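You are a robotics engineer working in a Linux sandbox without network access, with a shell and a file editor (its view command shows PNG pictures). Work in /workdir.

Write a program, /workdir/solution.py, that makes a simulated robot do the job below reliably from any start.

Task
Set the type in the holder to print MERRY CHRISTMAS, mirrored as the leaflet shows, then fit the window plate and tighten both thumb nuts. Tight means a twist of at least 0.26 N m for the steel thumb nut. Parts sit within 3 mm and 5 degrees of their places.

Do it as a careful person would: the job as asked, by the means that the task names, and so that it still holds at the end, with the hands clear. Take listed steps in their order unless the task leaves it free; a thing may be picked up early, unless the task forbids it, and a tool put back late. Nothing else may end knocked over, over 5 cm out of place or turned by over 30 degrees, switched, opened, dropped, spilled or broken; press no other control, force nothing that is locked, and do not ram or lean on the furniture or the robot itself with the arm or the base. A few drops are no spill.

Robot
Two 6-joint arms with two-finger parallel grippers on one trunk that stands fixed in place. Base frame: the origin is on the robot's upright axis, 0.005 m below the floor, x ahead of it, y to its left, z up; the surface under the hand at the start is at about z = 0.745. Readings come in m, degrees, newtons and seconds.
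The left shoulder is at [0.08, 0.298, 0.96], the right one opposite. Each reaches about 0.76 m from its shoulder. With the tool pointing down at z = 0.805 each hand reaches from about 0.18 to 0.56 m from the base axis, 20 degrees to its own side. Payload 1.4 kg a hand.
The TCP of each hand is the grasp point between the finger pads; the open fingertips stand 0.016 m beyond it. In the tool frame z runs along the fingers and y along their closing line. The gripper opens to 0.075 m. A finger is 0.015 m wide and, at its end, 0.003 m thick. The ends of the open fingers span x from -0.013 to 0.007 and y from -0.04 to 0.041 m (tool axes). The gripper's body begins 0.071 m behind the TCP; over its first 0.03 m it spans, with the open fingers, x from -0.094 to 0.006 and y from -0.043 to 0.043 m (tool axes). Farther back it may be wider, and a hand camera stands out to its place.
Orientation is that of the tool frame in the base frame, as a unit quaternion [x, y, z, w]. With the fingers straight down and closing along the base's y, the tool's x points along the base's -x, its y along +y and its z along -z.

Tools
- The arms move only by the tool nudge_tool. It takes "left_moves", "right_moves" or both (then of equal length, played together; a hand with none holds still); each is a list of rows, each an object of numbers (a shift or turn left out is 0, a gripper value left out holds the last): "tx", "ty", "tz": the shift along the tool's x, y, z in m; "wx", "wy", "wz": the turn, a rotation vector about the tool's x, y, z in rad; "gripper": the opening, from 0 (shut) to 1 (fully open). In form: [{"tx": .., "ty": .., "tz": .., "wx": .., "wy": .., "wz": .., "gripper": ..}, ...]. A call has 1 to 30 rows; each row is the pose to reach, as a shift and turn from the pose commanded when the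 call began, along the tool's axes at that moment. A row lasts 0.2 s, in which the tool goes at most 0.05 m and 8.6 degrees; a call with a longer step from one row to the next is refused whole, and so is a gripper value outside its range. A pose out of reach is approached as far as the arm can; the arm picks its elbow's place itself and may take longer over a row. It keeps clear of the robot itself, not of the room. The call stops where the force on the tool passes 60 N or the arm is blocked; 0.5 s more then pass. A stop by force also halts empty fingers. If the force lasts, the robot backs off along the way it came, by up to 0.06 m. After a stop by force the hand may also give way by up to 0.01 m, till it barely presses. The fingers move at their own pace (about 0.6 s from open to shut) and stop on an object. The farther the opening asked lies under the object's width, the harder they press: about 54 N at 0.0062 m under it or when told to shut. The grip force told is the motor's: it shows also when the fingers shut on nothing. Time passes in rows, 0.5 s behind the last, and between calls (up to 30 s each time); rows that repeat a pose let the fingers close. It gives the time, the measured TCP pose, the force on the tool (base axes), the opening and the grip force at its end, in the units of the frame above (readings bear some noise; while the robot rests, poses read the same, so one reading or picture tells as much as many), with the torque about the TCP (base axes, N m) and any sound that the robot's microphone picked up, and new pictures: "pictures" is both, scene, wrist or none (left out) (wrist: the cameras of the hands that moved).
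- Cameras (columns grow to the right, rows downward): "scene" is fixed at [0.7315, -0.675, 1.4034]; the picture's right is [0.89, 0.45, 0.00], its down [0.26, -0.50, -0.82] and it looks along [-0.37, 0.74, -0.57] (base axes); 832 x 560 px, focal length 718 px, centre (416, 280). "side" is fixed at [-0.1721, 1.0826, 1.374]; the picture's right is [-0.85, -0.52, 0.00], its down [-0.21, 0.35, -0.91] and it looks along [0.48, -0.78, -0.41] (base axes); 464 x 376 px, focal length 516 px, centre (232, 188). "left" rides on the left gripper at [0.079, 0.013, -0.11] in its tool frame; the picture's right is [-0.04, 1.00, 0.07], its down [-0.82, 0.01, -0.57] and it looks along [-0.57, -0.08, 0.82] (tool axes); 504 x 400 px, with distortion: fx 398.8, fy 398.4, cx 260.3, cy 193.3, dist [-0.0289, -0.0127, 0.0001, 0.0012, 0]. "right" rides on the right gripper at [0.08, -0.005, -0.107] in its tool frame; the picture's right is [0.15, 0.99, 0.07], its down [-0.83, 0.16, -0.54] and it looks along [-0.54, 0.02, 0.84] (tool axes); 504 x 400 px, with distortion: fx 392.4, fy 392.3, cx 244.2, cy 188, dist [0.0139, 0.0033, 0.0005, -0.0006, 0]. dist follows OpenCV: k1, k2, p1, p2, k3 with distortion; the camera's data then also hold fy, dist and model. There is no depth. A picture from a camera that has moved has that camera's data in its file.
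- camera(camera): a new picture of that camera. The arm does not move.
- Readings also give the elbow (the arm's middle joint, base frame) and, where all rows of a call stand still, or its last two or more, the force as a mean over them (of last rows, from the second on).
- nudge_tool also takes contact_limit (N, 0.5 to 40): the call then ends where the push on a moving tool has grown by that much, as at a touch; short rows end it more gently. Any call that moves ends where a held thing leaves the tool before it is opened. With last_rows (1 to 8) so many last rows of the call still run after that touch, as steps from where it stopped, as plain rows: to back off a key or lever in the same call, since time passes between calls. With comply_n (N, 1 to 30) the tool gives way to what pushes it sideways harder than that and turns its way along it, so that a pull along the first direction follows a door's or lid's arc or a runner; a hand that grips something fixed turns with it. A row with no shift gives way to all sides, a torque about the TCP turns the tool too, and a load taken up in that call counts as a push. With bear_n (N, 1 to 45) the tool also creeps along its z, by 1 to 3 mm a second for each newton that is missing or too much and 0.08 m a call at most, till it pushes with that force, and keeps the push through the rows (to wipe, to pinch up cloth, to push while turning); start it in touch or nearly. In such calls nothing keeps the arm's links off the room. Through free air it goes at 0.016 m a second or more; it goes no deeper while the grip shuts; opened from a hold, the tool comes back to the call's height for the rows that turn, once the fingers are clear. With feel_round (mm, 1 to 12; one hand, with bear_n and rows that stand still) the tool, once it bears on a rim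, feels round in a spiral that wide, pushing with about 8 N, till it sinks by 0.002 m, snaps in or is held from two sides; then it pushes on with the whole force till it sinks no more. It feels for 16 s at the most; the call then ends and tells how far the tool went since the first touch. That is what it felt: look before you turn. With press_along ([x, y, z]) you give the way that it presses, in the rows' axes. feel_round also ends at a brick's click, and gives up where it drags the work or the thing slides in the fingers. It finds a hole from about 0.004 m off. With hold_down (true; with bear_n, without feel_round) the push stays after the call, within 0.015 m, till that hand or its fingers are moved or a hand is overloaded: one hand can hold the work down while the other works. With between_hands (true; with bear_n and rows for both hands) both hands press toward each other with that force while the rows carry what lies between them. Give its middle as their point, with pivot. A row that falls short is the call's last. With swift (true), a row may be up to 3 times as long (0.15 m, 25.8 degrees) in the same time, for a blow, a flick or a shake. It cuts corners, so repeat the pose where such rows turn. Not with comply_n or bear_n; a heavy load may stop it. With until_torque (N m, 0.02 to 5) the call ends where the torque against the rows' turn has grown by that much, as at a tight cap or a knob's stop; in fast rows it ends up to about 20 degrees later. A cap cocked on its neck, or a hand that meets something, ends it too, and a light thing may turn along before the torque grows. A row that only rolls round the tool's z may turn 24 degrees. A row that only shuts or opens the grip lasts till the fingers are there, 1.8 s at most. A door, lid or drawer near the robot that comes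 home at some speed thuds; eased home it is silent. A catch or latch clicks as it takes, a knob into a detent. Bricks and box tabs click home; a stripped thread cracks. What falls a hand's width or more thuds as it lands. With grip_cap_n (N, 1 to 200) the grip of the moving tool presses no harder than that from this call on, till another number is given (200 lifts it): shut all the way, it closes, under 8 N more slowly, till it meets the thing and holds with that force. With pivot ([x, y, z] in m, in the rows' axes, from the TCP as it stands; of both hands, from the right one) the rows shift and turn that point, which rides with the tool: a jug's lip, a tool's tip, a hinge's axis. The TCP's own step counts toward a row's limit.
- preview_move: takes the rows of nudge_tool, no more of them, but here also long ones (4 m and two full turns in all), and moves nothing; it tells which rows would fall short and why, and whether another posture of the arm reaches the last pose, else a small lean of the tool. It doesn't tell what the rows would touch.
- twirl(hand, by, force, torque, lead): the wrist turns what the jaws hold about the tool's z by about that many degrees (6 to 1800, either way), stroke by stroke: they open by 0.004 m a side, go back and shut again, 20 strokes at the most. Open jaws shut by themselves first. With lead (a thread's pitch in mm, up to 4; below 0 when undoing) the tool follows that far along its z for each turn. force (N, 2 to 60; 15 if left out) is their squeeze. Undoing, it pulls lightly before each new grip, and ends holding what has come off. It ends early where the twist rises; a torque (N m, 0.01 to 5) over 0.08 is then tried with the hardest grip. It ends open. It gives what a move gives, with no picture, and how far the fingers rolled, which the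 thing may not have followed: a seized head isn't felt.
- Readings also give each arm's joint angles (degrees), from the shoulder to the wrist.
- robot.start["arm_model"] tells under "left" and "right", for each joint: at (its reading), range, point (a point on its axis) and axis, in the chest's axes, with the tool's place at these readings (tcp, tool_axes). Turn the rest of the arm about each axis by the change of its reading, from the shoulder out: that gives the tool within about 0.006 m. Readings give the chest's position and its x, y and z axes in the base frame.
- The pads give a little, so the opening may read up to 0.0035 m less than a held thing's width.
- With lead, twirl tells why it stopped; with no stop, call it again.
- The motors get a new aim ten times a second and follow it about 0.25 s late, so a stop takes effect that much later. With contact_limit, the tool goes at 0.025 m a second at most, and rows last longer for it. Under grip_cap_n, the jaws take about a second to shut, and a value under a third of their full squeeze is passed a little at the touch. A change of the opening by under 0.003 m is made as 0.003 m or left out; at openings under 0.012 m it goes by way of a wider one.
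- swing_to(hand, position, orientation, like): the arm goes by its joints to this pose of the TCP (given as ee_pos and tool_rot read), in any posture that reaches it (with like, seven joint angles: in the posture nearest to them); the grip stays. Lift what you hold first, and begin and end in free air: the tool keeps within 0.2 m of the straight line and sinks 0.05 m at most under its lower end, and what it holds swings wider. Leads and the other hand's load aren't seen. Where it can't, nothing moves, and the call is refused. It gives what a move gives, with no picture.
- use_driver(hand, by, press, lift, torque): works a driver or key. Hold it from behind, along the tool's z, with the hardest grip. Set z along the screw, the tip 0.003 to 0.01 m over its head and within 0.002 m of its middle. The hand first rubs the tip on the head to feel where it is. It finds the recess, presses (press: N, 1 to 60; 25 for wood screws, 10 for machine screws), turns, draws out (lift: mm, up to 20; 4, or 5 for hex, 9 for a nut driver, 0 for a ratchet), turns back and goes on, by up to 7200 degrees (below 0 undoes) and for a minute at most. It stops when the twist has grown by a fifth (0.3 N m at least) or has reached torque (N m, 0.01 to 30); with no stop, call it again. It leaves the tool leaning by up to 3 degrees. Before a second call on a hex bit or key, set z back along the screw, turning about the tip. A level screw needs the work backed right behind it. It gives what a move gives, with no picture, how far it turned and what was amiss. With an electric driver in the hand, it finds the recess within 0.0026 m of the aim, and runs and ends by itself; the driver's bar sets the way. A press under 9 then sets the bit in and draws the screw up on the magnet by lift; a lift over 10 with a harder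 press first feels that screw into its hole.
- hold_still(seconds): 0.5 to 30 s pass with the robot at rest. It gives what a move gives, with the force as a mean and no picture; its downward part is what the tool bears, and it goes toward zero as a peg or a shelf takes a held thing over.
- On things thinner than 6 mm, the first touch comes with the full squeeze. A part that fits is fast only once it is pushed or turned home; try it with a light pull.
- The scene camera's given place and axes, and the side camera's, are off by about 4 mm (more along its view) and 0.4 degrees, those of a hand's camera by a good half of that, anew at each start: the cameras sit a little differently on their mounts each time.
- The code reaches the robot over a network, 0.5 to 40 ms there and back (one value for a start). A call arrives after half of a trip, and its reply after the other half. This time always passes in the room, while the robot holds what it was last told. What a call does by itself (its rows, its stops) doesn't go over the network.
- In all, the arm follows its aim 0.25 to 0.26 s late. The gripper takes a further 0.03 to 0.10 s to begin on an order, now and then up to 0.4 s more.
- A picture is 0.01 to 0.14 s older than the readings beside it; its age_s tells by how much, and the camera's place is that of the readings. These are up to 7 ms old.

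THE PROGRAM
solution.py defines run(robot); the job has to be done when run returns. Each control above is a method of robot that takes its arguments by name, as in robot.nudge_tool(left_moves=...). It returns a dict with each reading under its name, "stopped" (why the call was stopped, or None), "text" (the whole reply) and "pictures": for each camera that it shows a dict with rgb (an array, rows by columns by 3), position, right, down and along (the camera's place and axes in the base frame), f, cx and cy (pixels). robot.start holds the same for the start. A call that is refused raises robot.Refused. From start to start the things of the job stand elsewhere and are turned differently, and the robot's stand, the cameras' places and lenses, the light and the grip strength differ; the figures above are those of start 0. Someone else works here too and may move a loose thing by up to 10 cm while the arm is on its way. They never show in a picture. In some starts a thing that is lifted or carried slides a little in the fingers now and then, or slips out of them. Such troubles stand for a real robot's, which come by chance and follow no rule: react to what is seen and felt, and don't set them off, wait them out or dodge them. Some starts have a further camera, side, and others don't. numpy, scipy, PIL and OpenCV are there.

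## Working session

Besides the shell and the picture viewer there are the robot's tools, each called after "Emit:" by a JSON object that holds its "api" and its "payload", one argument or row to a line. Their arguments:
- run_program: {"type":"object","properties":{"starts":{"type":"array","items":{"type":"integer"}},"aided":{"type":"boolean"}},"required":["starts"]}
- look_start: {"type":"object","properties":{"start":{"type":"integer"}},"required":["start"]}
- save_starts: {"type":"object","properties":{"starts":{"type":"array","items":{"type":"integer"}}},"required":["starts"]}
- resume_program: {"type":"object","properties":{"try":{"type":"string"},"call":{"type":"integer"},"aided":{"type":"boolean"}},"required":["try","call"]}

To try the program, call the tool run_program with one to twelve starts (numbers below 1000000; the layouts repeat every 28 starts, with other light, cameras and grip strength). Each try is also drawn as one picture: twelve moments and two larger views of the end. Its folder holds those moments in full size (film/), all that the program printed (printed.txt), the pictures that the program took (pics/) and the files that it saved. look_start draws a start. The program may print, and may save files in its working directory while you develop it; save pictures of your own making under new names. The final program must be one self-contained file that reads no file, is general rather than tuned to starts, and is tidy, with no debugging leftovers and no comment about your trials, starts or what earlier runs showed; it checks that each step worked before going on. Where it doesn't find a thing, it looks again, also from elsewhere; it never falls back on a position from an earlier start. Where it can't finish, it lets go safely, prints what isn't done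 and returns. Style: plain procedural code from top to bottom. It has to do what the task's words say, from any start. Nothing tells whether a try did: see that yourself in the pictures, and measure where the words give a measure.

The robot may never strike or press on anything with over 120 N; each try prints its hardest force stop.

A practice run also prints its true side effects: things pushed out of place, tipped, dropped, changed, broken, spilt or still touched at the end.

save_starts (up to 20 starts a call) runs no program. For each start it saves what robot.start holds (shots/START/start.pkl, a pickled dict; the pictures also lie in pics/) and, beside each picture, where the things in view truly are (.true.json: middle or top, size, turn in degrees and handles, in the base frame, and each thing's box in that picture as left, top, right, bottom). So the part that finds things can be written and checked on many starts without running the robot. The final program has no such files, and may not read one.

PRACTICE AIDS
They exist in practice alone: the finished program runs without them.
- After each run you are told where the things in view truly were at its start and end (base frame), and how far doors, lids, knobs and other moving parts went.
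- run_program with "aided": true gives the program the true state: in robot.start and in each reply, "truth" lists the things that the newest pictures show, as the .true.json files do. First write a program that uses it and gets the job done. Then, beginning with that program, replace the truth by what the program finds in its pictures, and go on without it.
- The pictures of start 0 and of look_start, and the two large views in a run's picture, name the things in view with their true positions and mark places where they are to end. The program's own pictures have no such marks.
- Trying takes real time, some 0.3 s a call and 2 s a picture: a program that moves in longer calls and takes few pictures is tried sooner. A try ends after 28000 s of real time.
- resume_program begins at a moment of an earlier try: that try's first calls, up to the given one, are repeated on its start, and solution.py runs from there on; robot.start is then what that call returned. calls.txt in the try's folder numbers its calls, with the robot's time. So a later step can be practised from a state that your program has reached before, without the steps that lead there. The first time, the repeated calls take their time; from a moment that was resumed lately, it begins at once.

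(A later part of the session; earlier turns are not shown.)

```bash
cd /workdir; cat src/a_head.py src/b_geometry.py src/c_motion.py
```

```text
"""Set the type MERRY CHRISTMAS in its holder, fit the window plate and tighten both thumb nuts."""
import contextlib
import functools
import itertools

import cv2
import numpy as np
from numpy.lib.stride_tricks import sliding_window_view
from numpy.linalg import inv, norm
from scipy.optimize import least_squares
from scipy.spatial.transform import Rotation

MM, DEG = 0.001, np.pi / 180

# The far and the near row, each from the robot's right to its left, as the leaflet shows them. * is a snowflake.
ROWS = ("*MERRY*", "CHRISTMAS")
EITHER_WAY = "I*"
# The twist of a tight nut, the most that the wrist's friction adds to its reading, and the reading to aim for, in N m.
TIGHT, ROLL_FRICTION, FIRM = 0.26, 0.17, 0.58

# The robot. Both arms are reckoned with the same joint signs, from an upright upper arm and a level forearm.
HANDS = ("left", "right")
OTHER = {"left": "right", "right": "left"}
SIDE = {"left": 1, "right": -1}
SHOULDER = {hand: np.array([0.06, 0.3 * SIDE[hand], 0.96]) for hand in HANDS}
JOINT_AXES = (2, 1, 1, 1, 0, 2)
LINKS = np.array([[0.02, 0, 0], [0, 0, 0.264], [0.245, 0, 0.06], [0, 0, -0.074], [0, 0, 0], [-0.044, 0, -0.1663]])
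JOINT_RANGE = np.array([[-140, -86, -71, -176, -86, -116], [140, 116, 83, -4, 86, 116]]) * DEG
JOINT_ZEROS = np.array([0, 0, 90, 90, 90, 0])
JOINT_SIGNS = {hand: np.array([-side, 1, 1, 1, side, side]) for hand, side in SIDE.items()}
STRAIGHT_ELBOW = -76.2 * DEG
LINK_MASS = (0, 1.3, 1.0, 0.45, 0.4, 0.6)
LINK_CENTRE = np.array([[0, 0, 0], [0, 0, 0.13], [0.12, 0, 0.03], [0.04, 0, -0.074], [0, 0, -0.035], [0, 0, -0.076]])
SAG = np.array([0, 0.06, -0.03, 0.55, 0.75, 0]) * DEG
PLAY = np.array([0.14, 0.04, 0.02, 0.02, 0.04, 0.06]) * DEG
LAG = np.array([0.1, 0.1, 0.07, 0.26, 0.27, 0.26])
FRICTION = np.array([0.6, 0.55, 0.55, 0.87, 0.93, 0.9]) * DEG
LOAD_FRICTION = np.array([0, 0.12, 0.1, 0, 0, 0]) * DEG
DROOP = np.array([0, -0.029, -0.025, 0, 0, 0]) * DEG
STIFFNESS = np.array([70, 60, 70, 5, 5, 5])
ERROR_SPREAD = np.r_[0.003, 0.003, 0.012, np.array([0.2, 0.3, 0.6, 0.3, 0.4, 0.6, 4, 3, 4]) * DEG, [0.25] * 6]
MOUNT_SPREAD = np.repeat((0.002, 0.25 * DEG), 3)
FULL_OPENING, GAPE = 0.075, 0.014
TIP, PADS = np.array([0, 0, 0.016]), np.array([-0.002, 0, 0.016])
WEIGHTS = {"block": 0.06, "nut": 0.4, "plate": 1.3}

# The work is reckoned in a frame in which the mat's top has this height; each arm is calibrated to that frame.
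MAT_TOP = 0.748
TABLE_TOP = MAT_TOP - 0.008
TRAVEL_HEIGHT = MAT_TOP + 0.09

arms = {}
world = {}


class Unfinished(Exception):
    """A step of the job could not be done."""


# ---------------------------------------------------------------- geometry

def turn(vector):
    """Rotation matrices of rotation vectors."""
    vector = np.asarray(vector, float)
    return Rotation.from_rotvec(vector.reshape(-1, 3)).as_matrix().reshape(vector.shape[:-1] + (3, 3))


def turn_vector(matrix):
    return Rotation.from_matrix(matrix).as_rotvec()


def shift(x=0.0, y=0.0, z=0.0):
    """Poses (4 x 4) of plain shifts."""
    xyz = np.stack(np.broadcast_arrays(x, y, z), -1)
    pose = np.zeros(xyz.shape[:-1] + (4, 4)) + np.eye(4)
    pose[..., :3, 3] = xyz
    return pose


def spin(axis, angle):
    """Poses (4 x 4) of plain turns about axis 0, 1 or 2."""
    a, b = (axis + 1) % 3, (axis + 2) % 3
    pose = np.zeros(np.shape(angle) + (4, 4)) + np.eye(4)
    pose[..., a, a] = pose[..., b, b] = np.cos(angle)
    pose[..., b, a] = np.sin(angle)
    pose[..., a, b] = -np.sin(angle)
    return pose


def pose_of(position, axes):
    pose = np.eye(4)
    pose[:3, :3], pose[:3, 3] = axes, position
    return pose


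def displaced(pose, step):
    """The pose shifted by step[:3] and turned about its own origin by step[3:]."""
    return pose_of(pose[:3, 3] + step[:3], turn(step[3:]) @ pose[:3, :3])


def offset(pose, start):
    """The step that displaces start to pose."""
    return np.r_[pose[:3, 3] - start[:3, 3], turn_vector(pose[:3, :3] @ start[:3, :3].T)]


def apply(pose, points):
    return np.asarray(points) @ pose[:3, :3].T + pose[:3, 3]


def heading(pose):
    return np.arctan2(pose[..., 1, 0], pose[..., 0, 0])


def wrap(angle, period=2 * np.pi):
    return (angle + period / 2) % period - period / 2


def tool_pose(position, yaw, pitch):
    """Fingers down, closing across the direction yaw and leaning along it by pitch."""
    return shift(*position) @ spin(2, yaw) @ spin(1, np.pi - pitch)


# ---------------------------------------------------------------- the arms' kinematics

def joint_frames(hand, q):
    """The frame of each of the six joints, and last that of the tool."""
    frames, pose = [], shift(*SHOULDER[hand])
    for j in range(6):
        pose = pose @ spin(JOINT_AXES[j], q[..., j])
        frames.append(pose)
        pose = pose @ shift(*LINKS[j])
    return frames + [pose @ spin(1, np.pi)]


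def forward(hand, q):
    return joint_frames(hand, q)[-1]


def jacobian(hand, q, point=(0, 0, 0)):
    """Shift and turn of a point of the tool for each joint's turn."""
    frames = joint_frames(hand, q)
    axes = np.stack([frame[..., :3, axis] for frame, axis in zip(frames, JOINT_AXES)], -1)
    levers = (frames[-1] @ np.r_[point, 1])[..., :3, None] - np.stack([frame[..., :3, 3] for frame in frames[:6]], -1)
    return np.concatenate([np.cross(axes, levers, axis=-2), axes], -2)


def inverse(hand, pose):
    """Joint angles of tool poses; for one that is too far the arm is all but straight."""
    axes = pose[..., :3, :3] * [-1, 1, -1]
    wrist = pose[..., :3, 3] - axes @ LINKS[5] - SHOULDER[hand]
    azimuth = np.arctan2(wrist[..., 1], wrist[..., 0])
    local = spin(2, -azimuth)[..., :3, :3] @ axes
    pitch = np.arctan2(local[..., 0, 2], local[..., 2, 2])
    side = -np.arcsin(np.clip(local[..., 1, 2], -1, 1))
    roll = np.arctan2(local[..., 1, 0], local[..., 1, 1])
    out = np.hypot(wrist[..., 0], wrist[..., 1]) - LINKS[0, 0] - LINKS[3, 2] * np.sin(pitch)
    up = wrist[..., 2] - LINKS[3, 2] * np.cos(pitch)
    upper, fore = LINKS[1, 2], norm(LINKS[2])
    cosine = (out ** 2 + up ** 2 - upper ** 2 - fore ** 2) / (2 * upper * fore)
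    bend = np.arccos(np.clip(cosine, -1, np.cos(2 * DEG)))
    lift = np.arctan2(out, up) - np.arctan2(fore * np.sin(bend), upper + fore * np.cos(bend))
    elbow = bend - np.arctan2(LINKS[2, 0], LINKS[2, 2])
    return np.stack([azimuth, lift, elbow, pitch - lift - elbow, side, roll], -1)


def weight_torque(hand, q):
    """Roughly what the arm's own weight asks of each joint."""
    frames = joint_frames(hand, q)
    torque, mass, moment = np.zeros(np.shape(q)), 0.0, 0.0
    for j in range(5, 0, -1):
        mass += LINK_MASS[j]
        moment = moment + LINK_MASS[j] * (frames[j] @ np.r_[LINK_CENTRE[j], 1])[..., :2]
        lever, axis = moment - mass * frames[j][..., :2, 3], frames[j][..., :2, JOINT_AXES[j]]
        torque[..., j] = 9.81 * (lever[..., 0] * axis[..., 1] - lever[..., 1] * axis[..., 0])
    return torque


def joint_errors(hand, q, errors):
    """What the joints are off by besides their fixed offsets: their sag, and a correction in the readings that
    makes up for the wrist's offsets at the tool and fades as the elbow straightens."""
    correction = np.array([0.227 * errors[9], -0.19 * errors[10], 0.0035 - 0.035 * errors[9], 0, -0.6 * DEG, 0])
    step = correction + np.zeros(np.shape(q))
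    step[..., :3] += np.cross(correction[3:], forward(hand, q)[..., :3, 3] - [0.5, 0, MAT_TOP])
    change = np.linalg.solve(jacobian(hand, q), step[..., None])[..., 0]
    change *= 8 * DEG / np.maximum(np.abs(change).max(-1, keepdims=True), 8 * DEG)
    return change + SAG * (1 + errors[12:18]) * weight_torque(hand, q)


def true_pose(hand, q, errors):
    """Where the tool truly is at the readings q. errors: of the arm's base (6), joints (6) and sag (6)."""
    q = q + errors[6:12]
    return base_error(errors) @ forward(hand, q + joint_errors(hand, q, errors))


def base_error(errors):
    return displaced(shift(0.5, 0, MAT_TOP), errors[:6]) @ shift(-0.5, 0, -MAT_TOP)


def readings_for(hand, pose, rounds=4):
    """The joint readings at which the tool truly has these poses, and their room to the limits."""
    errors = arms[hand]["errors"]
    true = q = inverse(hand, inv(base_error(errors)) @ pose)
    for _ in range(rounds):
        q = true - joint_errors(hand, np.clip(q, *JOINT_RANGE), errors)
    q = q - errors[6:12]
    room = np.minimum(q - JOINT_RANGE[0], JOINT_RANGE[1] - q).min(-1)
    return q, np.minimum(room, true[..., 2] - JOINT_RANGE[0, 2])


# ---------------------------------------------------------------- the hands' shape

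def finger_points():
    """Points all over one finger, from its inner face at y = 0."""
    points = []
    for depth in np.r_[0:32:4, 34:91:8] * MM:
        flare = np.interp(depth, (0, 0.03, 0.05, 0.06, 0.066), (0.0055, 0.033, 0.054, 0.072, 0.094))
        thickness = np.interp(depth, (0, 0.028, 0.07), (0.002, 0.007, 0.022))
        points += [(x, y, TIP[2] - depth) for x in np.linspace(-flare, 0.006, 4 + int(flare / 0.011))
                   for y in (0, thickness)]
    return np.array(points)


FINGER = finger_points()
CORNERS = np.array(list(itertools.product((-1, 1), repeat=3)))
CAMERA_BODY = np.vstack([CORNERS * 0.577, np.eye(3), -np.eye(3)]) * [0.014, 0.02, 0.014] + [0.008, 0, -0.02]
GRIPPER_BODY = CORNERS * [0.05, 0.043, 0.015] - [0.044, 0, 0.086]


def fingers(width):
    return [(FINGER + [0, width / 2, 0]) * [1, side, 1] for side in (1, -1)]


def hand_points(hand, width):
    return np.vstack(fingers(width) + [arms[hand]["camera"][:3, 3] + CAMERA_BODY, GRIPPER_BODY])


def hand_places(hand, poses, width):
    return hand_points(hand, width) @ np.swapaxes(poses[..., :3, :3], -1, -2) + poses[..., None, :3, 3]


def body_room(hand, q):
    """How far the hand, taken as three balls, is from the robot's pedestal and from its shoulder."""
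    x, y, z, _ = np.moveaxis(forward(hand, q) @ [[-0.014, 0.088, -0.042], [0] * 3, [-0.02, -0.125, -0.077], [1] * 3], -2, 0)
    pedestal = norm(np.maximum([x - 0.158, np.abs(y) - 0.43, z - 0.853], 0), axis=0)
    shoulder = norm([x - SHOULDER[hand][0], y - SHOULDER[hand][1], np.maximum(z - 0.967, 0)], axis=0) - 0.065
    return (np.minimum(pedestal, shoulder) - [0.052, 0.021, 0.076]).min(-1)


def lowest(hand, poses, width=FULL_OPENING):
    return (poses[..., 2, :3] @ hand_points(hand, width).T).min(-1) + poses[..., 2, 3]


# ---------------------------------------------------------------- moving

def take_readings(reply):
    for hand in HANDS:
        arm = arms[hand]
        q = (np.delete(reply[hand + "_joint angles"], 2) - JOINT_ZEROS) * DEG * JOINT_SIGNS[hand]
        slope = jacobian(hand, q)[:3]
        miss = reply[hand + "_ee_pos"] - forward(hand, q)[:3, 3]
        arm["q"] = q = q + slope.T @ np.linalg.solve(slope @ slope.T + 0.01 * np.eye(3), miss)
        arm["links"] = np.clip(arm.get("links", q), q - PLAY, q + PLAY)
        arm["width"] = reply[hand + "_gripper_width"]
        arm["held"] = arm.get("held") if arm["width"] > 0.002 else None
    return reply


def tool(hand):
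    return true_pose(hand, arms[hand]["links"], arms[hand]["errors"])


def swing(hand, pose):
    """Go to a pose as the motors read it, with the elbow up; this also makes the commanded pose known."""
    aim = inverse(hand, pose)
    take_readings(world["robot"].swing_to(hand=hand, position=pose[:3, 3].tolist(),
                                          orientation=Rotation.from_matrix(pose[:3, :3]).as_quat().tolist(),
                                          like=np.insert(aim / DEG * JOINT_SIGNS[hand] + JOINT_ZEROS, 2, 0).tolist()))
    arms[hand].update(command=pose, aim=aim, unsure=False)


def eased(rows):
    """The aims after the first, with more between them where the elbow is nearly straight and would jump."""
    for last, row in zip(rows, rows[1:]):
        bend = max(min(last[2], row[2]) - STRAIGHT_ELBOW, 3 * DEG)
        parts = 1 + int(np.abs(row - last).max() / (0.12 * bend)) * (bend < 14 * DEG)
        yield from np.linspace(last, row, parts + 1)[1:]


def command(hand, joint_rows, width=None, **options):
    """Give the motors a list of aims, one for each row."""
    arm, poses = arms[hand], []
    if arm["unsure"]:
        with contextlib.suppress(world["robot"].Refused):
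            swing(hand, arm["command"])
    for pose in forward(hand, np.array(list(eased([arm["aim"], *joint_rows])))):
        last = poses[-1] if poses else arm["command"]
        step = offset(pose, last)
        parts = 1 + int(max(norm(step[:3]) / 0.049, norm(step[3:]) / (8.4 * DEG)))
        poses += [displaced(last, step * (k + 1) / parts) for k in range(parts)]
    while poses:
        back, rows = inv(arm["command"]), []
        while poses and len(rows) < 30:
            step = offset(back @ poses[0], np.eye(4))
            if norm(step[3:]) > 3.05:
                break
            rows.append(dict(zip(("tx", "ty", "tz", "wx", "wy", "wz"), step.round(7).tolist())))
            arm["command"] = poses.pop(0)
        if width is not None:
            rows[0]["gripper"] = float(np.clip(width / FULL_OPENING, 0, 1))
        reply = take_readings(world["robot"].nudge_tool(**{hand + "_moves": rows}, **options))
        if reply["stopped"] or "out of reach" in reply["text"] or arm["q"][2] < STRAIGHT_ELBOW:
            arm["held"] = None if "left the tool" in str(reply["stopped"]) else arm["held"]
            for one in HANDS if reply["stopped"] else [hand]:
                q = arms[one]["q"] + max(-68 * DEG - arms[one]["q"][2], 0) * np.array([0, -0.55, 1, -0.45, 0, 0])
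                arms[one].update(command=forward(one, q), aim=q, unsure=True)
            return reply
    arm["aim"] = np.array(joint_rows[-1])
    return reply


def dead_band(hand, q):
    """The middle and the half width of the band of aims in which friction keeps each joint still."""
    arm, load = arms[hand], weight_torque(hand, q)
    back, forth = arm["drag"]
    middle = DROOP * load + (back + forth) / 2
    if arm["held"]:
        middle += WEIGHTS[arm["held"]["kind"]] * jacobian(hand, q, arm["hold"][:3, 3])[..., 2, :] / STIFFNESS
    return middle, FRICTION + LOAD_FRICTION * np.abs(load) + (forth - back) / 2


def follow(hand, path, width=None):
    """Lead the joints along a path, one point a row, aiming ahead by their friction and lag."""
    path = np.vstack([arms[hand]["q"], path])
    speed = np.gradient(np.vstack([path[0], path, path[-1]]), axis=0)[1:-1] / 0.2
    middle, friction = dead_band(hand, path)
    rows = path + middle + friction * np.tanh(speed / (0.1 * DEG)) + LAG * speed
    return command(hand, np.clip(np.vstack([rows, path[-1] + middle[-1]]), *JOINT_RANGE), width)


def grip(hand, width, force=200):
    """Open or shut the fingers while the arm stays as it is."""
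    command(hand, [arms[hand]["aim"]] * 3, width, grip_cap_n=force)
    return arms[hand]["width"]


def press(hand, force, twist=0.0):
    """Have the motors press the fingers' ends down and twist them clockwise. Gives the twist that is then read."""
    arm = arms[hand]
    torque = jacobian(hand, arm["q"], PADS).T @ (0, 0, -force, 0, 0, -twist)
    middle, friction = dead_band(hand, arm["q"])
    aim = arm["q"] + middle + torque / STIFFNESS + friction * np.tanh(torque / 0.2)
    return command(hand, [*np.linspace(arm["aim"], aim, 4)[1:], aim])[hand + "_ft_torque"][2]


def miss_of(hand, links, goal, point):
    there = shift(*point)
    return offset(goal @ there, true_pose(hand, links, arms[hand]["errors"]) @ there)


def step_to(hand, goal, slack, point=TIP, pace=0.006, width=None):
    """One short move. The big joints stick and slip, so it uses as few of them as the slack allows.

    slack: how far the point may end off sideways and in height, and the tool in tilt and in yaw."""
    arm, allowed = arms[hand], np.repeat(slack, (2, 1, 2, 1))
    for big in ((), (1,), (0,), (0, 1), (1, 2), (0, 1, 2)):
        joints, links = list(big) + [3, 4, 5], arm["links"].copy()
        for _ in range(3):
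            slope = jacobian(hand, links + arm["errors"][6:12], point)[:, joints] / allowed[:, None]
            pull = slope.T @ (miss_of(hand, links, goal, point) / allowed)
            links[joints] += np.linalg.solve(slope.T @ slope + 100 * np.eye(len(joints)), pull)
        if np.abs(miss_of(hand, links, goal, point) / allowed).max() < 0.8:
            break
    change = links - arm["links"]
    start, moving = arm["q"], np.abs(change) > 0.03 * DEG
    target = np.clip(np.where(moving, links + PLAY * np.sign(change), start), *JOINT_RANGE)
    rows = 1 + int(max(norm(miss_of(hand, arm["links"], goal, point)[:3]), 0.1 * np.abs(change).max()) / pace)
    follow(hand, np.linspace(start, target, rows + 1)[1:], width)
    return target - start, arm["q"] - start


def steer(hand, goal, slack, point=TIP, tries=6, touching=False):
    """Bring the tool to a pose close by. What it learns of the joints' friction is kept unless it touches something."""
    arm, drag = arms[hand], arms[hand]["drag"]
    for count in range(tries + 1):
        there = np.all(np.abs(miss_of(hand, arm["links"], goal, point)) < np.repeat(slack, (2, 1, 2, 1)))
        dbg("   steer", miss_of(hand, arm["links"], goal, point) / np.repeat((MM, DEG), 3))
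        if there or count == tries:
            arm["drag"] = drag if touching else arm["drag"]
            return there
        wanted, got = step_to(hand, goal, slack, point)
        short = np.clip(wanted - got, -0.4 * DEG, 0.4 * DEG) * [wanted < -0.05 * DEG, wanted > 0.05 * DEG]
        arm["drag"] = np.clip(arm["drag"] + 0.3 * short, -0.6 * DEG, 0.6 * DEG)


def ramp(count):
    """How much of a move is done after each row, for one that takes so many rows at full speed."""
    rows = np.arange(int(count) + 3)
    progress = np.cumsum(np.minimum(np.minimum(rows + 1, rows[::-1] + 0.4), 3))
    return progress / progress[-1]


def raised(hand, pose):
    """The pose lifted clear of everything on the table; far out, it also comes a little nearer."""
    lift = max(TRAVEL_HEIGHT - lowest(hand, pose), 0)
    inward = (SHOULDER[hand] - pose[:3, 3]) * [1, 1, 0]
    poses = shift(*(np.linspace(0, lift, 6)[:, None] * inward / norm(inward) + [0, 0, lift]).T) @ pose
    return poses[np.minimum(readings_for(hand, poses)[1], 10 * DEG).argmax()]


def travel(hand, goal, width=None):
    """Up, across above the things, and down to the goal."""
    arm, start = arms[hand], tool(hand)
    up = readings_for(hand, np.linspace(start, raised(hand, start), 4))[0]
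    down = readings_for(hand, np.linspace(raised(hand, goal), goal, 4))[0]
    across = np.linspace(up[-1], down[0], 12)[1:-1]
    poses = true_pose(hand, across, arm["errors"])
    points = hand_places(hand, poses, FULL_OPENING)
    if arm["held"]:
        points = np.hstack([points, [apply(pose @ arm["hold"], arm["held"]["shape"]["corners"]) for pose in poses]])
    lift = np.maximum(TRAVEL_HEIGHT - points[..., 2], 1.3 * (0.015 - leaflet_room(points)) if "leaflet" in world else 0)
    across[:, 1] -= np.maximum(lift / np.maximum(norm((points - SHOULDER[hand])[..., :2], axis=2), 0.2), 0).max(1)
    path = np.clip(np.vstack([arm["q"], up[1:], across, down]), *JOINT_RANGE)
    poses = forward(hand, path)
    steps = np.array([offset(b, a) for a, b in zip(poses, poses[1:])])
    effort = np.max([norm(steps[:, :3] / [0.04, 0.04, 0.02], axis=1), norm(steps[:, 3:], axis=1) / (6.5 * DEG),
                     np.abs(np.diff(path, axis=0)).max(1) / (8 * DEG)], axis=0)
    effort = np.r_[0, np.cumsum(effort + 1e-6)]
    progress = effort[-1] * ramp(effort[-1])
    follow(hand, np.array([np.interp(progress, effort, joint) for joint in path.T]).T, width)
    arm.update(links=arm["q"], drag=0.6 * arm["drag"])


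def rest_pose(hand):
    return tool_pose((0.24, 0.53 * SIDE[hand], 0.92), 40 * DEG * SIDE[hand], 10 * DEG)


def work_with(hand):
    """Get the other hand out of the way."""
    other = OTHER[hand]
    if norm(offset(rest_pose(other), tool(other))[:3]) > 0.05:
        travel(other, rest_pose(other))


def wake(robot):
    world.clear()
    world.update(robot=robot, unit=1.03 * MM, things=[], reserved=[], failed=[], searches=0)
    for hand in HANDS:
        picture = robot.start["pictures"][hand]
        axes = Rotation.from_matrix(np.c_[picture["right"], picture["down"], picture["along"]]).as_matrix()
        read = pose_of(robot.start[hand + "_ee_pos"], Rotation.from_quat(robot.start[hand + "_tool_rot"]).as_matrix())
        mount = inv(read) @ pose_of(picture["position"], axes)
        arms[hand] = {"mount": mount, "camera": mount, "errors": np.zeros(18), "drag": np.zeros((2, 6)),
                      "optics": optics_of(picture)}
    for hand in HANDS:
        swing(hand, rest_pose(hand))
    take_readings(robot.hold_still(seconds=0.5))
```

```bash
cd /workdir; cat src/d_vision.py src/e_shapes.py
```

```text
# ---------------------------------------------------------------- pictures

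def optics_of(picture):
    lens = [[picture["f"], 0, picture["cx"] - 0.5], [0, picture.get("fy", picture["f"]), picture["cy"] - 0.5], [0, 0, 1]]
    return {"lens": np.array(lens), "dist": np.array(picture.get("dist", np.zeros(5)), float),
            "free": np.pad(np.ones(np.subtract(picture["rgb"].shape[:2], 6), np.uint8), 3)}


def view_of(picture, pose):
    """A picture with its lens, its place and its brightness slopes (in 64ths)."""
    rgb = picture["rgb"].astype(np.float32)
    soft = cv2.GaussianBlur(rgb, (0, 0), 0.8)
    gain = 80 / np.sqrt(cv2.blur(rgb.mean(2), (21, 21)) + 10)[..., None]
    return dict(optics_of(picture), pose=pose, rgb=np.uint8(cv2.GaussianBlur(rgb, (0, 0), 0.5) + 0.5),
                du=np.int16(cv2.Sobel(soft, -1, 1, 0) * gain), dv=np.int16(cv2.Sobel(soft, -1, 0, 1) * gain))


def blot(mask, pixels):
    outline = cv2.convexHull(pixels.round().astype(np.int32))
    cv2.fillConvexPoly(mask, outline, 0)
    cv2.polylines(mask, [outline], True, 0, 9)


def past_fingers(hand, width):
    """The part of a hand's picture that the hand itself leaves free."""
    view = dict(arms[hand]["optics"], pose=arms[hand]["camera"])
    free = view["free"].copy()
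    for points in fingers(width) + [CORNERS * [0.05, 0.06, 0.01] - [0.043, 0, 0.079]]:
        blot(free, project(view, points))
    return free


def look(hand):
    arm = arms[hand]
    view = view_of(world["robot"].camera(camera=hand)["pictures"][hand], tool(hand) @ arm["camera"])
    return dict(view, free=past_fingers(hand, arm["width"]), hand=hand, links=arm["links"])


def project(view, points):
    """Pixels of points; those behind or far beside the camera land outside the picture."""
    local = (points - view["pose"][:3, 3]) @ view["pose"][:3, :3]
    depth = np.maximum(local[..., 2], 1e-4)
    x, y = np.clip(local[..., 0] / depth, -1.1, 1.1), np.clip(local[..., 1] / depth, -1.1, 1.1)
    k1, k2, p1, p2, _ = view["dist"]
    r2 = x * x + y * y
    bulge = 1 + r2 * (k1 + k2 * r2)
    x, y = x * bulge + 2 * p1 * x * y + p2 * (r2 + 2 * x * x), y * bulge + p1 * (r2 + 2 * y * y) + 2 * p2 * x * y
    lens = view["lens"]
    return np.stack([x * lens[0, 0] + lens[0, 2], y * lens[1, 1] + lens[1, 2]], -1)


def sight_lines(view, pixels):
    flat = cv2.undistortPoints(np.asarray(pixels, float).reshape(-1, 1, 2), view["lens"], view["dist"])[:, 0]
    return np.c_[flat, np.ones(len(flat))] @ view["pose"][:3, :3].T


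def sample(image, pixels):
    """The image's values at pixels, 0 outside it."""
    flat = pixels.reshape(-1, 2).astype(np.float32)
    padded = np.zeros((len(flat) // 1024 + 1, 1024, 2), np.float32)
    padded.reshape(-1, 2)[:len(flat)] = flat
    values = cv2.remap(image, padded, None, cv2.INTER_LINEAR).reshape((-1,) + image.shape[2:])
    return np.float32(values[:len(flat)]).reshape(pixels.shape[:-1] + image.shape[2:])


def redness(rgb):
    """Above 0 for wood, well below 0 for the mat."""
    red, green = np.float32(rgb[..., 0]), np.float32(rgb[..., 1])
    return (red - green) / (red + green + 10)


def level_grid(low, high, z, step):
    """Points of a level plane: x grows with the row, y with the column."""
    x, y = np.meshgrid(np.arange(low[0], high[0], step), np.arange(low[1], high[1], step), indexing="ij")
    return np.stack([x, y, np.full_like(x, z)], -1)


def behind(eye, points, boxes, slack=0.2 * MM):
    """Which points are hidden from the eye by boxes (pairs of corners), all in one frame."""
    pace = (1 / (points - eye + 1e-12)).T
    a, b = (boxes[:, 0] + slack - eye)[..., None] * pace, (boxes[:, 1] - slack - eye)[..., None] * pace
    enter, leave = np.minimum(a, b).max(1), np.maximum(a, b).min(1)
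    return ((enter < leave) & (enter < 1) & (leave > 0)).any(0)


def in_sight(view, shape, pose, covers=()):
    """The edge points of a shape at pose that the view shows. covers: (boxes, pose) of things in the way."""
    eye = view["pose"][:3, 3]
    own_eye, edges = apply(inv(pose), eye), shape["edges"]
    towards = own_eye - edges[:, :3]
    facing = (towards * edges[:, 6:9]).sum(1) >= 0.17 * norm(towards, axis=1) * norm(edges[:, 6:9], axis=1)
    edges = edges[facing & (sample(view["free"], project(view, apply(pose, edges[:, :3]))) > 0.99)]
    edges = edges[~behind(own_eye, edges[:, :3], shape["boxes"])]
    for boxes, place in covers:
        back = inv(place)
        edges = edges[~behind(apply(back, eye), apply(back @ pose, edges[:, :3]), boxes, -0.7 * MM)]
    return edges


def edge_pixels(view, edges, pose):
    """Points, pixels and pixel normals (to the darker side, if one is known) of edge points."""
    points = apply(pose, edges[:, :3])
    pixels = project(view, points)
    along = project(view, points + 1e-4 * edges[:, 3:6] @ pose[:3, :3].T) - pixels
    return points, pixels, along[:, ::-1] * [-1, 1] / (norm(along, axis=1)[:, None] + 1e-12)


def edge_strength(view, pixels, normals, signed):
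    """How strong an edge runs through each pixel across its normal."""
    du, dv = sample(view["du"], pixels) / 64, sample(view["dv"], pixels) / 64
    nu, nv = normals[..., :1].astype(np.float32), normals[..., 1:].astype(np.float32)
    across, along = du * nu + dv * nv, du * nv - dv * nu
    size = np.sqrt(np.einsum("...k,...k", across, across) / 2.5)
    return np.where(signed, -across[..., 0], size), np.sqrt(np.einsum("...k,...k", along, along) / 2.5)


def edge_merit(view, pixels, normals, signed):
    across, along = edge_strength(view, pixels, normals, signed)
    clear = np.maximum(across - 1.5 * along - 0.4, 0)
    return clear / (clear + 1.5)


def merits(views, shape, pose, shifts, covers=()):
    """How well (0 to 1) the shape's edges are borne out at the pose moved by each of the shifts."""
    total, count = np.zeros(len(shifts)), 0.1 * len(shape["edges"])
    for view in views:
        edges = in_sight(view, shape, pose, covers)
        if len(edges):
            points, _, normals = edge_pixels(view, edges, pose)
            pixels = project(view, points + shifts[:, None])
            total += edge_merit(view, pixels, normals, edges[:, 6:9].any(1)).sum(1)
            count += len(edges)
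    return total / count


def merit(views, shape, pose, covers=()):
    return merits(views, shape, pose, np.zeros((1, 3)), covers)[0]


def edge_matches(view, edges, pose, reach):
    """Points and normals of edge points, the picture's edge nearest to each, and the weight of that match."""
    points, pixels, normals = edge_pixels(view, edges, pose)
    steps = np.arange(-reach - 0.5, reach + 0.6, 0.5)
    line = pixels[:, None] + steps[:, None] * normals[:, None]
    across, along = edge_strength(view, line, normals[:, None], edges[:, 6:9].any(1)[:, None])
    left, middle, right = across[:, :-2], across[:, 1:-1], across[:, 2:]
    clear = np.maximum(middle - along[:, 1:-1] - 0.4, 0) * ((middle >= left) & (middle > right))
    best = (np.sqrt(clear) * np.exp(-(steps[1:-1] / reach) ** 2)).argmax(1)
    left, middle, right, clear = (a[np.arange(len(best)), best] for a in (left, middle, right, clear))
    found = steps[best + 1] + 0.25 * np.clip((right - left) / np.maximum(2 * middle - left - right, 1e-6), -1, 1)
    return points, normals, pixels + found[:, None] * normals, clear / (clear + 2.5)


def fit(views, shape, pose, spread, reaches=(4, 2.5, 1.5), covers=(), axes=np.eye(3), prior=None):
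    """Refine a pose on the edges in the views. spread: how far it may be off, in shift and turn about axes.

    Gives the pose and the information matrix that the pictures alone lend it."""
    prior = pose if prior is None else prior
    frame = np.kron(np.eye(2), axes)
    firmness = frame @ np.diag(1 / np.square(spread)) @ frame.T
    information = np.zeros((6, 6))
    for reach in reaches:
        seen = [(view, in_sight(view, shape, pose, covers)) for view in views]
        matches = [(view, edges[:, :3]) + edge_matches(view, edges, pose, reach)[1:] for view, edges in seen if len(edges)]
        for _ in range(3):
            information, pull = np.zeros((6, 6)), firmness @ offset(prior, pose)
            for view, own, normals, found, weight in matches:
                points = apply(pose, own)
                pixels = project(view, points + 1e-5 * np.eye(4, 3)[:, None])
                slope = ((pixels[:3] - pixels[3]) * normals).sum(2).T / 1e-5
                slope = np.c_[slope, np.cross(points - pose[:3, 3], slope)]
                miss = ((found - pixels[3]) * normals).sum(1)
                trust = weight / (1 + (miss / (0.4 * reach)) ** 2) / 0.7 ** 2
                information += (slope * trust[:, None]).T @ slope
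                pull += slope.T @ (trust * miss)
            pose = displaced(pose, np.linalg.solve(information + firmness, pull))
    return pose, information


def edge_line(start, end, step, face=(0, 0, 0)):
    """Edge points: place, direction and, where the face to its left is the brighter one, that face's normal."""
    start, end = np.array(start, float), np.array(end, float)
    length = norm(end - start) + 1e-9
    count = max(1, round(length / step))
    places = start + (np.arange(count)[:, None] + 0.5) / count * (end - start)
    return np.c_[places, np.tile(np.r_[(end - start) / length, face], (count, 1))]


def edge_loop(corners, z, step, face=(0, 0, 0)):
    return np.vstack([edge_line((*a, z), (*b, z), step, face) for a, b in zip(corners, corners[1:] + corners[:1])])


def rectangle(half_x, half_y, y=0.0):
    return [(-half_x, y - half_y), (half_x, y - half_y), (half_x, y + half_y), (-half_x, y + half_y)]


def circle(radius, count, x=0.0):
    return [(x + radius * np.cos(a), radius * np.sin(a)) for a in np.arange(count) * 2 * np.pi / count]


def box(half_x, half_y, bottom, top, x=0.0, y=0.0):
    return np.array([[x - half_x, y - half_y, bottom], [x + half_x, y + half_y, top]])


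def shape_of(edges, boxes, unit):
    boxes = np.array(boxes) * unit
    corners = np.vstack([(low + high) / 2 + CORNERS * (high - low) / 2 for low, high in boxes])
    middle = (corners.min(0) + corners.max(0)) / 2
    return {"edges": np.vstack(edges) * np.r_[[unit] * 3, [1] * 6], "boxes": boxes, "corners": corners, "middle": middle,
            "radius": norm(corners - middle, axis=1).max()}


def square_shifts(reach, step):
    line = np.arange(-round(reach / step), round(reach / step) + 1) * step
    return np.array([(x, y, 0) for x in line for y in line])


# ---------------------------------------------------------------- the parts' shapes, in 260ths of the holder's length

UP = np.array([0, 0, 1])
HOLDER_HEIGHT, POCKET_DEPTH, STUD_X, STUD_HEIGHT = 19.5, 6.5, 115, 16.3
POCKET_ENDS, POCKET_Y, BLOCK_WIDTH = (61.8, 79.3), (21, -21), 17
PLATE_THICKNESS, NUT_RADIUS, NUT_HEIGHT, FACE_HEIGHT = 4, 13, 12.5, 28.5

# The mirrored type faces: stroke width, half width and half height of the face, and strokes as x, y, x, y, ...
FACES = {
    "A": (2.1, 9, 6.1, [(-5.1, -7, 0, 7, 5.1, -7), (-3, -2, 3, -2)]),
    "C": (2.2, 9, 9, [(-4.6, 3.4, -2.3, 5.2, 1, 5.4, 3.4, 4.2, 4.6, 1.4, 4.6, -1.4, 3.4, -4.2, 1, -5.4, -2.3, -5.2,
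                       -4.6, -3.4)]),
    "E": (2.6, 5.4, 6.7, [(-6, 5.8, 6, 5.8), (-6, -5.8, 6, -5.8), (4, -6, 4, 6), (-3.7, 0, 4, 0)]),
    "H": (2.5, 9, 6.2, [(-4, -7, -4, 7), (4, -7, 4, 7), (-4, 0.2, 4, 0.2)]),
    "I": (2.9, 9, 7.1, [(0, -7, 0, 7)]),
    "M": (1.5, 9, 7, [(-3.7, -7, -3.7, 7), (3.7, -7, 3.7, 7), (-3.4, 7, 0, -6.3, 3.4, 7)]),
    "R": (2.3, 9, 6.2, [(4.1, -7, 4.1, 7), (4, 5.4, -1.8, 5.5, -4.3, 3.7, -4.3, 1.3, -2, -0.6, 4, -0.4),
                        (-1.3, -0.8, -5.2, -7)]),
    "S": (2.4, 9, 9, [(-4, 4.5, -1.3, 6, 2, 5.8, 4.1, 4, 3.6, 1.4, -4, -0.9, -4.7, -4, -2.1, -5.8, 2.3, -5.7, 4.5, -3.9)]),
    "T": (2.8, 5.8, 7, [(-6, 6.1, 6, 6.1), (0, -7, 0, 6)]),
    "Y": (2.5, 9, 6.8, [(-4.9, 7, 0, -1, 4.9, 7), (0, -1, 0, -7)]),
    "*": (1.2, 9, 9, [(0, 0, 0, 6.9), (-2, 6.05, 0, 4.15, 2, 6.05)]),
}


def holder_shape(unit):
    """Origin in the middle of the top face, y toward the short pocket."""
    edges = [edge_loop(rectangle(130, 42), 0, 4), edge_loop(rectangle(130, 42), -HOLDER_HEIGHT, 8)]
    for half_length, y in zip(POCKET_ENDS, POCKET_Y):
        edges += [edge_loop(rectangle(half_length, 13.2, y)[::-1], 0, 4, UP),
                  edge_loop(rectangle(half_length, 13.2, y), -POCKET_DEPTH, 6, UP)]
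    boxes = [box(130, 42, -HOLDER_HEIGHT, -POCKET_DEPTH), box(130, 7.8, -HOLDER_HEIGHT, 0)]
    for side in (1, -1):
        boxes += [box(130, 3.9, -HOLDER_HEIGHT, 0, 0, side * 38.1), box(25.35, 42, -HOLDER_HEIGHT, 0, side * 104.65),
                  box(34.1, 21, -HOLDER_HEIGHT, 0, side * 95.9, 21), box(3, 3, -1, STUD_HEIGHT, side * STUD_X)]
    return shape_of(edges, boxes, unit)


def plate_shape(unit):
    """Origin in the middle of the lower face, y toward the short window."""
    side = [(97.5, -40), (97.5, -17), (134, -17), (134, 17), (97.5, 17), (97.5, 40)]
    edges = [edge_loop(circle(3.5, 10, x), PLATE_THICKNESS, 3) for x in (STUD_X, -STUD_X)]
    for z, step in ((PLATE_THICKNESS, 4), (0, 8)):
        edges += [edge_loop(corners, z, step) for corners in
                  (side + [(-x, -y) for x, y in side], rectangle(81.5, 10.7, -21), rectangle(64, 10.7, 21))]
    parts = [(81.5, 10.3, 0, 0)]
    for s in (1, -1):
        parts += [(97.5, 4.15, 0, s * 35.85), (8, 40, s * 89.5, 0), (16.75, 20, s * 80.75, 20), (26.25, 17, s * 107.75, 0)]
    return shape_of(edges, [box(a, b, 0, PLATE_THICKNESS, x, y) for a, b, x, y in parts], unit)


def nut_shape(unit):
    """Origin in the middle of the lower face of its collar."""
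    edges = [edge_loop(circle(NUT_RADIUS, 40), NUT_HEIGHT, 9), edge_loop(circle(3, 14)[::-1], NUT_HEIGHT, 9, UP)]
    return shape_of(edges, [box(NUT_RADIUS * np.cos(a), NUT_RADIUS * np.sin(a), 0, NUT_HEIGHT)
                            for a in np.array([22, 45, 68]) * DEG], unit)


@functools.cache
def ink(sign):
    """A type face as seen from above: 20 x 20 units, ten pixels to the unit, rows along its y."""
    width, half_width, half_height, strokes = FACES[sign]
    image = np.zeros((201, 201), np.uint8)
    for stroke, angle in itertools.product(strokes, np.arange(6 if sign == "*" else 1) * 60 * DEG):
        corners = np.reshape(stroke, (-1, 2)) @ spin(2, angle)[:2, :2]
        cv2.polylines(image, [np.int32(corners * 10 + 100.5)], False, 1, round(width * 10 - 0.5))
    away = np.abs(np.arange(-100, 101)) / 10
    return image * (away <= half_width) * (away[:, None] <= half_height)


@functools.cache
def block_shape(unit, sign=None):
    """Origin in the middle of the foot's sole, y toward the letter's head."""
    edges = [edge_loop(rectangle(8.5, 12.5), z, 2.5) for z in (0, 5.7)] + [edge_loop(rectangle(8.25, 9.3), 27.8, 1.5)]
    for y in (1, -1):
        edges.append(edge_line((-8.5, 9.4 * y, 5.7), (8.5, 9.4 * y, 5.7), 2.5))
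        for x in (8.5, -8.5):
            edges += [edge_line((x, 9.4 * y, 6.5), (x, 9.4 * y, 26.5), 2), edge_line((x, 12.5 * y, 0), (x, 12.5 * y, 5.7), 2)]
    for outline in cv2.findContours(ink(sign), cv2.RETR_LIST, cv2.CHAIN_APPROX_NONE)[0] if sign else ():
        edges.append(edge_loop((outline[::15, 0] / 10 - 10).tolist(), FACE_HEIGHT, 9, UP))
    return shape_of(edges, [box(8.5, 12.5, 0, 5.7), box(8.5, 9.4, 0, 27.8)], unit)


def battens_shape(unit):
    """The two battens under the plate, in its frame."""
    return shape_of([np.zeros((0, 9))], [box(9, 50, -10, 0, x) for x in (86, -86)], unit)


def thing_of(kind, pose, sign=None):
    unit = world["unit"]
    shape = block_shape(unit, sign) if kind == "block" else \
        {"holder": holder_shape, "plate": plate_shape, "battens": battens_shape, "nut": nut_shape}[kind](unit)
    return {"kind": kind, "sign": sign, "shape": shape, "pose": pose}


def middle_of(thing):
    return apply(thing["pose"], thing["shape"]["middle"])


def top_edges(thing):
    edges = thing["shape"]["edges"]
    return edges[edges[:, 2] > edges[:, 2].max() - 0.0012]


def whole_shape(thing):
    """A thing's edges and boxes; the holder's go together with those of what sits in it."""
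    edges, boxes = [thing["shape"]["edges"]], [thing["shape"]["boxes"]]
    for other in seated_things() if thing["kind"] == "holder" else ():
        seat = other["seat"]
        edges.append((top_edges(other).reshape(-1, 3) @ seat[:3, :3].T).reshape(-1, 9) + np.r_[seat[:3, 3], np.zeros(6)])
        boxes.append(np.sort(apply(seat, other["shape"]["boxes"]), axis=1))
    return dict(thing["shape"], edges=np.vstack(edges), boxes=np.vstack(boxes))


def covers_for(thing):
    """The other things that may hide a part of this one."""
    others = [other for other in world["things"] if other is not thing and not ("seat" in other and thing["kind"] == "holder")]
    return [(other["shape"]["boxes"], other["pose"]) for other in others
            if norm(middle_of(other) - middle_of(thing)) < thing["shape"]["radius"] + other["shape"]["radius"] + 0.07]


def off_mat(points):
    """How far points lie outside the mat's outline (below 0: inside)."""
    return (np.abs(apply(inv(world["mat"]), points))[..., :2] - world["mat size"]).max(-1)


def floor_at(points):
    return np.where(off_mat(points) < 0, MAT_TOP, TABLE_TOP)


def resting(shape, axes, place, floor):
    """The pose with these axes whose middle is over the place and whose lowest corner is on the floor."""
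    x, y, _ = place - axes[:3, :3] @ shape["middle"]
    return pose_of((x, y, floor - (shape["corners"] @ axes[2, :3]).min()), axes[:3, :3])
```

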